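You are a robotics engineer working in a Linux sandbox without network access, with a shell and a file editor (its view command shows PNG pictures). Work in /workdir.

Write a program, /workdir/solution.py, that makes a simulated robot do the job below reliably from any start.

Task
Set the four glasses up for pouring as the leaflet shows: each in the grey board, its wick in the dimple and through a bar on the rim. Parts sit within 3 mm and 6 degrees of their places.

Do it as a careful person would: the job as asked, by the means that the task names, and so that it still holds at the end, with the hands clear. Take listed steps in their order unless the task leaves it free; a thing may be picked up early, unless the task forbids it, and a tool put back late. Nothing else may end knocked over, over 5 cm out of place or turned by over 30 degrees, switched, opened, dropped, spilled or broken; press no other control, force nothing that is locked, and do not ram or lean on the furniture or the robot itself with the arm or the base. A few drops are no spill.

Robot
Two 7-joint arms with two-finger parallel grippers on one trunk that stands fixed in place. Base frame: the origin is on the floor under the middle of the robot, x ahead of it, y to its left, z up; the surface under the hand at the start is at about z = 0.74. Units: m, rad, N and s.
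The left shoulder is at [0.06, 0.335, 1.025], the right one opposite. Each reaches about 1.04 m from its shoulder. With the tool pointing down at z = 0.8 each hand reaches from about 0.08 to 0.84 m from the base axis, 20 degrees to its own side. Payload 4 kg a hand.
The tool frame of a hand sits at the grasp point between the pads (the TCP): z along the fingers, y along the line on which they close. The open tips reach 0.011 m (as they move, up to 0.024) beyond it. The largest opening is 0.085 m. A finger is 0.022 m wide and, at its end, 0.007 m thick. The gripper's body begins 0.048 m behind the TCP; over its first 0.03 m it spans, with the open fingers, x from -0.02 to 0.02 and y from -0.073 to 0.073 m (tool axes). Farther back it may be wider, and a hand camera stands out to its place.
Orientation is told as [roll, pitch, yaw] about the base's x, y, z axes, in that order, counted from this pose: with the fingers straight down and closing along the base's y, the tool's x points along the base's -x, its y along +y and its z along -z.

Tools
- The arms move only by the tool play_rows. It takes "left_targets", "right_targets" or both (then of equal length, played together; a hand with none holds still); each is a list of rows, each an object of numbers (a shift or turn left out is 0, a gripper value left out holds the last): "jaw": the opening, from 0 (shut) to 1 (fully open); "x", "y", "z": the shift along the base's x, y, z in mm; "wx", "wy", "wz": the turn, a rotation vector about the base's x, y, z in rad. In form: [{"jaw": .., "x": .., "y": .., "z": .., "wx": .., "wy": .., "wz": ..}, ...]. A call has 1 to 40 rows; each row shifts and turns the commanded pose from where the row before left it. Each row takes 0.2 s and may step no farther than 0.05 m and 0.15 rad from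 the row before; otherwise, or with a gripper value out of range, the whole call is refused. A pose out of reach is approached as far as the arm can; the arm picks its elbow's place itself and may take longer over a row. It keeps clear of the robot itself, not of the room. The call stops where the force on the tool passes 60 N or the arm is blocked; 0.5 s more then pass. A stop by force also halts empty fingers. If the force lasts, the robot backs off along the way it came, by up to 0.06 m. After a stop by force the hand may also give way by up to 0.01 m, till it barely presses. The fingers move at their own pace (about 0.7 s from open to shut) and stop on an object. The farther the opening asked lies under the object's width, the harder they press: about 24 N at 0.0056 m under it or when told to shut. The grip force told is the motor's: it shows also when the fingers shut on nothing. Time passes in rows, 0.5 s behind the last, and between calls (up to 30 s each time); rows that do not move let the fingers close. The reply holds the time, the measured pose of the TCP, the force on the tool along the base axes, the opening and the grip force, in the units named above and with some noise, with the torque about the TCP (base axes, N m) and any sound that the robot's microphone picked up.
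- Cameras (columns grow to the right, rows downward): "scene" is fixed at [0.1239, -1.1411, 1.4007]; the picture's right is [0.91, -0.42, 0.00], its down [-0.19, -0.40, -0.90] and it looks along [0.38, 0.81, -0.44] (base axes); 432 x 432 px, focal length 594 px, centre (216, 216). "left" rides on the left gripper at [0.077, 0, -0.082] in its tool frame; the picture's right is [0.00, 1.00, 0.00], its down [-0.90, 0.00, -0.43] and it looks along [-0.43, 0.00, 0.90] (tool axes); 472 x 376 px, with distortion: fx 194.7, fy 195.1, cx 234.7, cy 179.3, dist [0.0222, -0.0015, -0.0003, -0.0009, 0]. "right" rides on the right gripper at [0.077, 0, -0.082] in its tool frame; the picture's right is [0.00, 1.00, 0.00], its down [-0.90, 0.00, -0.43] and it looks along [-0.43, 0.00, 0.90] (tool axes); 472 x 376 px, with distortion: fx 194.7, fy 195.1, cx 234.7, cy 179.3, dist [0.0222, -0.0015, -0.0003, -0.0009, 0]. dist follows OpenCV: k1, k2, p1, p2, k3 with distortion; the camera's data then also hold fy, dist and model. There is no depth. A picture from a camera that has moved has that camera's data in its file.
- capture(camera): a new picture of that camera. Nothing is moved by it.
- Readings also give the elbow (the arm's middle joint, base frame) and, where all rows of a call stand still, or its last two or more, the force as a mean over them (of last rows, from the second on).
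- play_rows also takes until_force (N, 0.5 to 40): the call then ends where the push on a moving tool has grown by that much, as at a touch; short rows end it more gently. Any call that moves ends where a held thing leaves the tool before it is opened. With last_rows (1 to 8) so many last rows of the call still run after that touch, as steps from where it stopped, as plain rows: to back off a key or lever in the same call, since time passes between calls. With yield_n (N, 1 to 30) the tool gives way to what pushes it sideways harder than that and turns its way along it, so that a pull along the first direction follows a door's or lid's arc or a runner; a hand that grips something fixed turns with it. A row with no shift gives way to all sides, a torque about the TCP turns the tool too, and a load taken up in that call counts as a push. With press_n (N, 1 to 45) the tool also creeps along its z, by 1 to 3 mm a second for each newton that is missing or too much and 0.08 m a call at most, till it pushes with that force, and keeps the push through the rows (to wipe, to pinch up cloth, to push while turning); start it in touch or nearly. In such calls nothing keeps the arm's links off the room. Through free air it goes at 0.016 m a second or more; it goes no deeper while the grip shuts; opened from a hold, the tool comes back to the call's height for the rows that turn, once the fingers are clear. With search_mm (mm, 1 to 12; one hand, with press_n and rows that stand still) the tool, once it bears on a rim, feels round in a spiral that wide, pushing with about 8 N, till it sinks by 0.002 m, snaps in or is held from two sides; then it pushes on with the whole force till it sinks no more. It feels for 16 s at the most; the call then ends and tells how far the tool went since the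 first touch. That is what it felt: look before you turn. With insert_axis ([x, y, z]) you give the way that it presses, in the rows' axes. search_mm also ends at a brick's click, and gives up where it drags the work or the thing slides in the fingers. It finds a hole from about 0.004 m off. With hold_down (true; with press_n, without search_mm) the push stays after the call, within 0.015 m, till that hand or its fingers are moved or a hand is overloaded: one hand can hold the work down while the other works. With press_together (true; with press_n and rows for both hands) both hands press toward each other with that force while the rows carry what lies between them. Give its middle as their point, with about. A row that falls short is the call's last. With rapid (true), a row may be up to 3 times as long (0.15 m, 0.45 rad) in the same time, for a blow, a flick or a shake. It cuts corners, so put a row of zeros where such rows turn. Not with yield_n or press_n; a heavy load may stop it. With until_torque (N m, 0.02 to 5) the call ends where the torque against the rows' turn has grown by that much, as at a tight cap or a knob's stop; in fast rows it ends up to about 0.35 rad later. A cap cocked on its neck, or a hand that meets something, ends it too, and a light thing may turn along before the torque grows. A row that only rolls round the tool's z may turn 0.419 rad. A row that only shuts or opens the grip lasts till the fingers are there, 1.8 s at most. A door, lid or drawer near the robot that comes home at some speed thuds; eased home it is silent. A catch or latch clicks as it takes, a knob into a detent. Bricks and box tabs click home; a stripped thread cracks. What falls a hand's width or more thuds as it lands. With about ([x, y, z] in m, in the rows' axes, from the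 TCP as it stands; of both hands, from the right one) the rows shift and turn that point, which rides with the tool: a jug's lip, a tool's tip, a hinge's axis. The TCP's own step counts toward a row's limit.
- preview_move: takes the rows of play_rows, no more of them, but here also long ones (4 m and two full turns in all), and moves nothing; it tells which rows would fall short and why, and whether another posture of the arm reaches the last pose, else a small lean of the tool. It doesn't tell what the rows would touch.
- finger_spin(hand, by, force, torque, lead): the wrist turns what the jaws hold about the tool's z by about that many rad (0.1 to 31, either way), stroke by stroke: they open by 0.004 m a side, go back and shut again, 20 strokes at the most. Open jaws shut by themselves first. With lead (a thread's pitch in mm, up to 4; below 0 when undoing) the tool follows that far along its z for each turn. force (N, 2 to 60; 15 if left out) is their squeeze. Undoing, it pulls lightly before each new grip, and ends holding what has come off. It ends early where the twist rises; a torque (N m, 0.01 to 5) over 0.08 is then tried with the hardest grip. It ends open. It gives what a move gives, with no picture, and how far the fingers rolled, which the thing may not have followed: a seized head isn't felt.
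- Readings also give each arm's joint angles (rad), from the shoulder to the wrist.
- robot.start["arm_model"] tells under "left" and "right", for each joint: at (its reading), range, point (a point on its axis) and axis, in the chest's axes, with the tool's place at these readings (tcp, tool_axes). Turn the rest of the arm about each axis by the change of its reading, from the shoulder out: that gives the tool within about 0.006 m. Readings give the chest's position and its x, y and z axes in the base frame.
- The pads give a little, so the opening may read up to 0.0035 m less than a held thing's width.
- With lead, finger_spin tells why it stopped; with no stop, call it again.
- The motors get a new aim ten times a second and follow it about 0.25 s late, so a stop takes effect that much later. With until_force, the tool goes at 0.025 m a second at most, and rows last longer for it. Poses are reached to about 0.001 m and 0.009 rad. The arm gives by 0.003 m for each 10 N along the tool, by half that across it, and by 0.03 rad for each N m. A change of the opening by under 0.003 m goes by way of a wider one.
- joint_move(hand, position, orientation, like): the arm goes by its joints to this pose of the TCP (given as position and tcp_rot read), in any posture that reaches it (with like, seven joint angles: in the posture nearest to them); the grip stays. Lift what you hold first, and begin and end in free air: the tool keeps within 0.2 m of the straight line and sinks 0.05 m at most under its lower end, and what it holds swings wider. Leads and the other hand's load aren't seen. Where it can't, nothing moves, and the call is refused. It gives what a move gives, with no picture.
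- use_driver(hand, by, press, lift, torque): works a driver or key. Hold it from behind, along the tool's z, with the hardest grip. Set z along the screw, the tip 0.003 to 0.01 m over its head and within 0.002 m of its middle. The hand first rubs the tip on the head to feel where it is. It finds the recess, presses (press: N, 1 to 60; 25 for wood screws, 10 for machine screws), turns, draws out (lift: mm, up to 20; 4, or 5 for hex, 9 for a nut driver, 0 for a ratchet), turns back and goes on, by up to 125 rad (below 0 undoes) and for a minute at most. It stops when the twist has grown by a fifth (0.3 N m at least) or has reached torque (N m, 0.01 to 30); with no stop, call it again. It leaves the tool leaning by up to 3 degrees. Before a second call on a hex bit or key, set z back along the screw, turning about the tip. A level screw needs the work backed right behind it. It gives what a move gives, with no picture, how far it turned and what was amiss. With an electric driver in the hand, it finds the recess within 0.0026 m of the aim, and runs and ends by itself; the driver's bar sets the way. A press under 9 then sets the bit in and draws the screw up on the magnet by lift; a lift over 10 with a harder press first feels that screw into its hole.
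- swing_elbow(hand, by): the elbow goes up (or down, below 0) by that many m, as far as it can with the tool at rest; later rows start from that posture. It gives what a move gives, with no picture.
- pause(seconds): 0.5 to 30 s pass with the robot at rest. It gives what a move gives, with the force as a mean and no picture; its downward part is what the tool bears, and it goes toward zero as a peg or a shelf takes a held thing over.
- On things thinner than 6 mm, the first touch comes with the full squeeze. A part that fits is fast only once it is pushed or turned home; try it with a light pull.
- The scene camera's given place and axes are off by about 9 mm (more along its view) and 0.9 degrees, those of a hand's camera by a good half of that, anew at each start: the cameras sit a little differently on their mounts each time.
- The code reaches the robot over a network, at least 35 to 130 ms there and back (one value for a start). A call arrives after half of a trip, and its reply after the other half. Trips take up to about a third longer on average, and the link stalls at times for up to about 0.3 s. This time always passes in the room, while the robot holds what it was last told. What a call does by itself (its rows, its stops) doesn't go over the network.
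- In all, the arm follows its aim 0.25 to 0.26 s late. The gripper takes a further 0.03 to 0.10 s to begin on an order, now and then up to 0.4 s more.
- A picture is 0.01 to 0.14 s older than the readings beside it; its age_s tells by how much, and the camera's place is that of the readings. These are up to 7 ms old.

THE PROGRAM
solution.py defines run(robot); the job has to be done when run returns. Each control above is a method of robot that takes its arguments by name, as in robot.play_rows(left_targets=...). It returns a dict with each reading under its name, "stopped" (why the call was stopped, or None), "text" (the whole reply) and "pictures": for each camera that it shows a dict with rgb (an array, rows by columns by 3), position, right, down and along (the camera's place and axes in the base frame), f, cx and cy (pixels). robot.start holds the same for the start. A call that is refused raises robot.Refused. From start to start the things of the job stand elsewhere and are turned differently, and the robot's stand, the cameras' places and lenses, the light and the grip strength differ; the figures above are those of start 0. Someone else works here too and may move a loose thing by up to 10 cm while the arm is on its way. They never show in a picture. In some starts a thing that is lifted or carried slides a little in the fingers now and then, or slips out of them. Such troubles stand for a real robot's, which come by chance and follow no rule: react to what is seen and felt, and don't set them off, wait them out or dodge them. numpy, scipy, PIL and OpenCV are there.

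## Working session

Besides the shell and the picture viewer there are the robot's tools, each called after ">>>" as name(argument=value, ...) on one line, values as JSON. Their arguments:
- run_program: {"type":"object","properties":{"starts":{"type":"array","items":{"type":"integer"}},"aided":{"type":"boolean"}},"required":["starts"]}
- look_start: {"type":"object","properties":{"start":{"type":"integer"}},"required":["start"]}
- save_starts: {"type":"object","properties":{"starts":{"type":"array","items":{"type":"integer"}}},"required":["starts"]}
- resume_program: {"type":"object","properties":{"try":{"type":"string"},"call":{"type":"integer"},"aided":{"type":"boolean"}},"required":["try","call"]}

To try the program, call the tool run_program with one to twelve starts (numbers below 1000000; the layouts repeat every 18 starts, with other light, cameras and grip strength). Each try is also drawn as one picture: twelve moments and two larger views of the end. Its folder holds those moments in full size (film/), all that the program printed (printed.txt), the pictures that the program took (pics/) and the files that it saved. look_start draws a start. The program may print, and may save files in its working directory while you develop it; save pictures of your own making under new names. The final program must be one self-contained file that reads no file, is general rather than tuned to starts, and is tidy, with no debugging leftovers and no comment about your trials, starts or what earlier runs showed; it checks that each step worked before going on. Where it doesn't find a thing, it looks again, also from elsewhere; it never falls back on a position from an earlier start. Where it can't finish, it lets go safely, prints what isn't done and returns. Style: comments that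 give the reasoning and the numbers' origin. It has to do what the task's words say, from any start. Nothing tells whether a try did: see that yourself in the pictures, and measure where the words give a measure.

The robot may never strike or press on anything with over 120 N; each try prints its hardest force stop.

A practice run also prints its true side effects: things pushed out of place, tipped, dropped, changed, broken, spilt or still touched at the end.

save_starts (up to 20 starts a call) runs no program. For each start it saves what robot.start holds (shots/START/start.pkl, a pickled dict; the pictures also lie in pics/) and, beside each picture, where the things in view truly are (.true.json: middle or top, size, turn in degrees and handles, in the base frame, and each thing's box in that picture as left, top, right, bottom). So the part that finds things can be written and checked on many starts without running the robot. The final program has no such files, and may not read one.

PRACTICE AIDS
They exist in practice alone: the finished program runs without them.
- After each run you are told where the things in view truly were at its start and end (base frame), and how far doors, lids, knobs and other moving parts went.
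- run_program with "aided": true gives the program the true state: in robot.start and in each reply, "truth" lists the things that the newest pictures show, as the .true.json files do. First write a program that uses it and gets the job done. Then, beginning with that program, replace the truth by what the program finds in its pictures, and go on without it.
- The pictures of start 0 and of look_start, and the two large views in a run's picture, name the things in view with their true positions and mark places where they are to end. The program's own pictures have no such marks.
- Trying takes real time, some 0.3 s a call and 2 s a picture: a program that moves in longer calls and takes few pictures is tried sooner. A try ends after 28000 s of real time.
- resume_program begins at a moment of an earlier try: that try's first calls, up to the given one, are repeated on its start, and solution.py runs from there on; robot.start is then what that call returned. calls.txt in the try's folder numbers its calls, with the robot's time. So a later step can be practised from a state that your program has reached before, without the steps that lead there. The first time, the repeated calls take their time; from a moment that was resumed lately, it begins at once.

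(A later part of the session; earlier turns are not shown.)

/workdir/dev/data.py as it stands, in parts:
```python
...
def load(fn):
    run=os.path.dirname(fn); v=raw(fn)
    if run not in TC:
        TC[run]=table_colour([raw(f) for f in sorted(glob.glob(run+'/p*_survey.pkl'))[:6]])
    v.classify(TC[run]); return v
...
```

View /workdir/v/a.png

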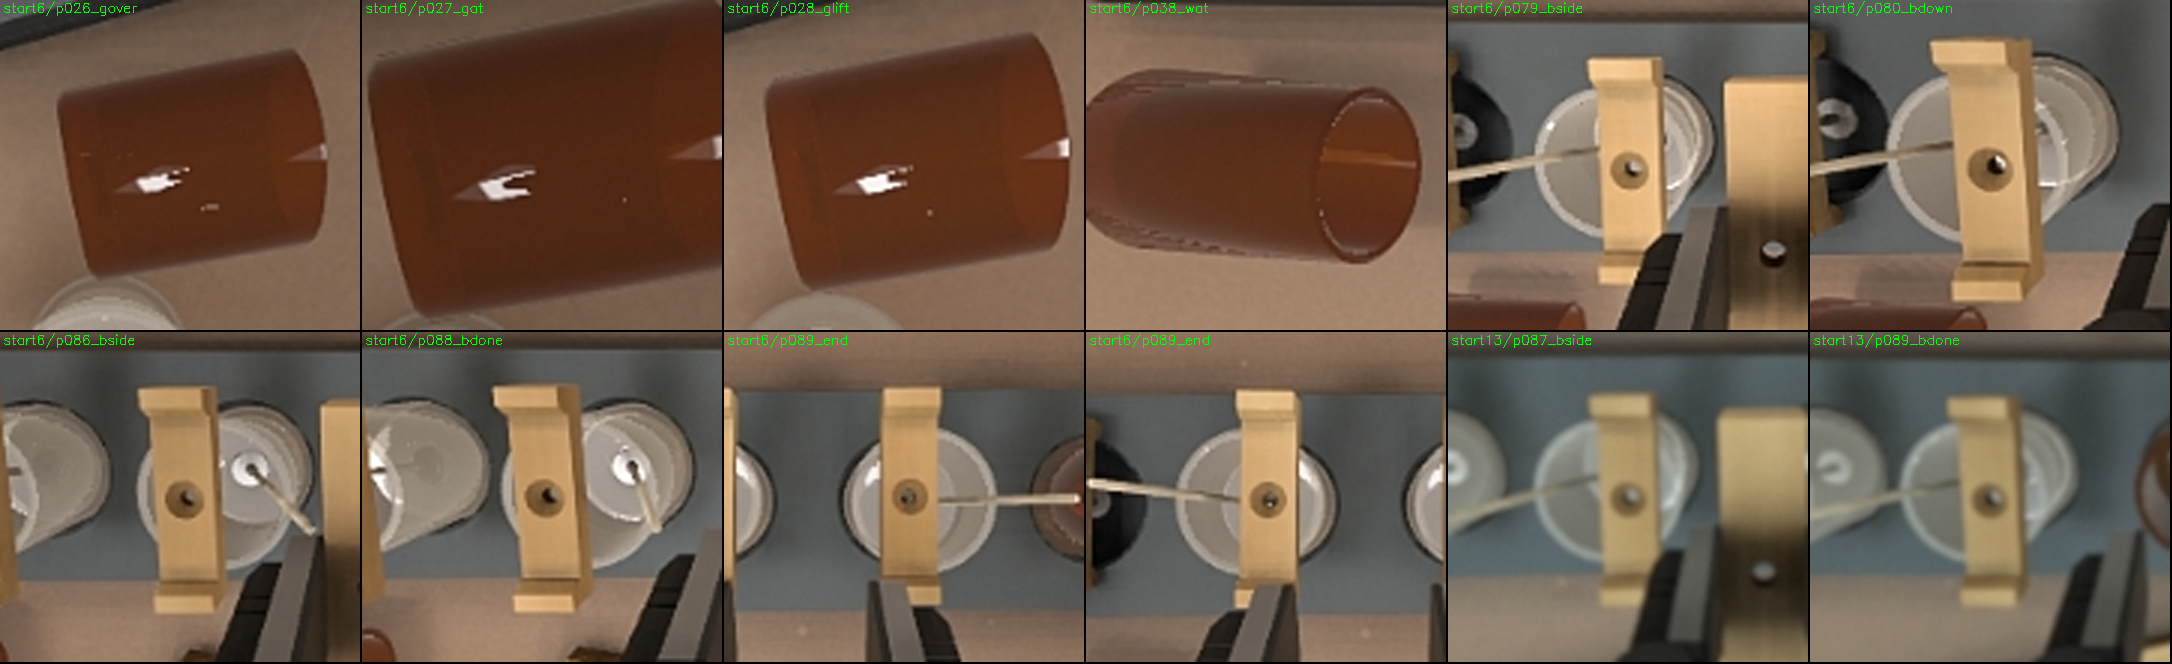

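```bash
cd /workdir; python3 - <<'E'
import json,glob,collections
c=collections.Counter()
for s in range(18):
    for f in glob.glob(f'shots/{s}/pics/*.true.json'):
        j=json.load(open(f)); j=j if isinstance(j,list) else j.get('things',j)
        for t in j: c[t['name'],t.get('tilt')]+=1
print(c)
E
grep -E "^SEE b(lift|down|done)" runs/007_start13/printed.txt | cut -c1-90
```

```text
Counter({('tabbed wick', 0): 216, ('wick bar', 0): 216, ('amber glass', 0): 108, ('frosted glass', 0): 108, ('wick rest', 0): 54, ('pouring board', 0): 51, ('gift tray', 0): 48, ('purple wax rose', 0): 12, ('leaflet', 0): 12})
SEE blift [ 0.58  -0.404  0.769] yaw -113.0 tilt 0 [0.762, 0.777] in tool [-1.8 -0.3 27.3]
SEE bdown [ 0.632 -0.05   0.813] yaw -180.0 tilt 0 [0.806, 0.821] in tool [-1.9  0.5 27.2]
SEE bdone [ 0.631 -0.05   0.811] yaw 180.0 tilt 0 [0.804, 0.819] in tool [-21.1  -0.4  97.
SEE blift [ 0.489 -0.412  0.772] yaw 137.0 tilt 1 [0.765, 0.78] in tool [-1.2  0.5 24.7]
SEE bdown [ 0.63  -0.13   0.812] yaw 180.0 tilt 1 [0.804, 0.819] in tool [-0.5  0.6 24.4]
SEE bdone [ 0.63  -0.13   0.811] yaw 180.0 tilt 0 [0.804, 0.819] in tool [-17.5   0.7  93.
SEE blift [ 0.744 -0.431  0.771] yaw 101.0 tilt 0 [0.764, 0.779] in tool [-0.3  0.  25.4]
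SEE bdown [ 0.63  -0.209  0.853] yaw 180.0 tilt 0 [0.845, 0.86] in tool [ 0.6 -0.6 25.4]
SEE bdone [ 0.63  -0.219  0.817] yaw 179.0 tilt 180 [0.81, 0.825] in tool [-25.3   9.5 127
SEE blift [ 0.475 -0.53   0.772] yaw -98.0 tilt 0 [0.764, 0.78] in tool [-2.2 -0.2 25.2]
SEE bdown [ 0.631 -0.29   0.812] yaw -180.0 tilt 1 [0.804, 0.82] in tool [-2.4  0.1 24.7]
SEE bdone [ 0.631 -0.29   0.811] yaw -180.0 tilt 0 [0.804, 0.819] in tool [-20.8  -0.1  94
```

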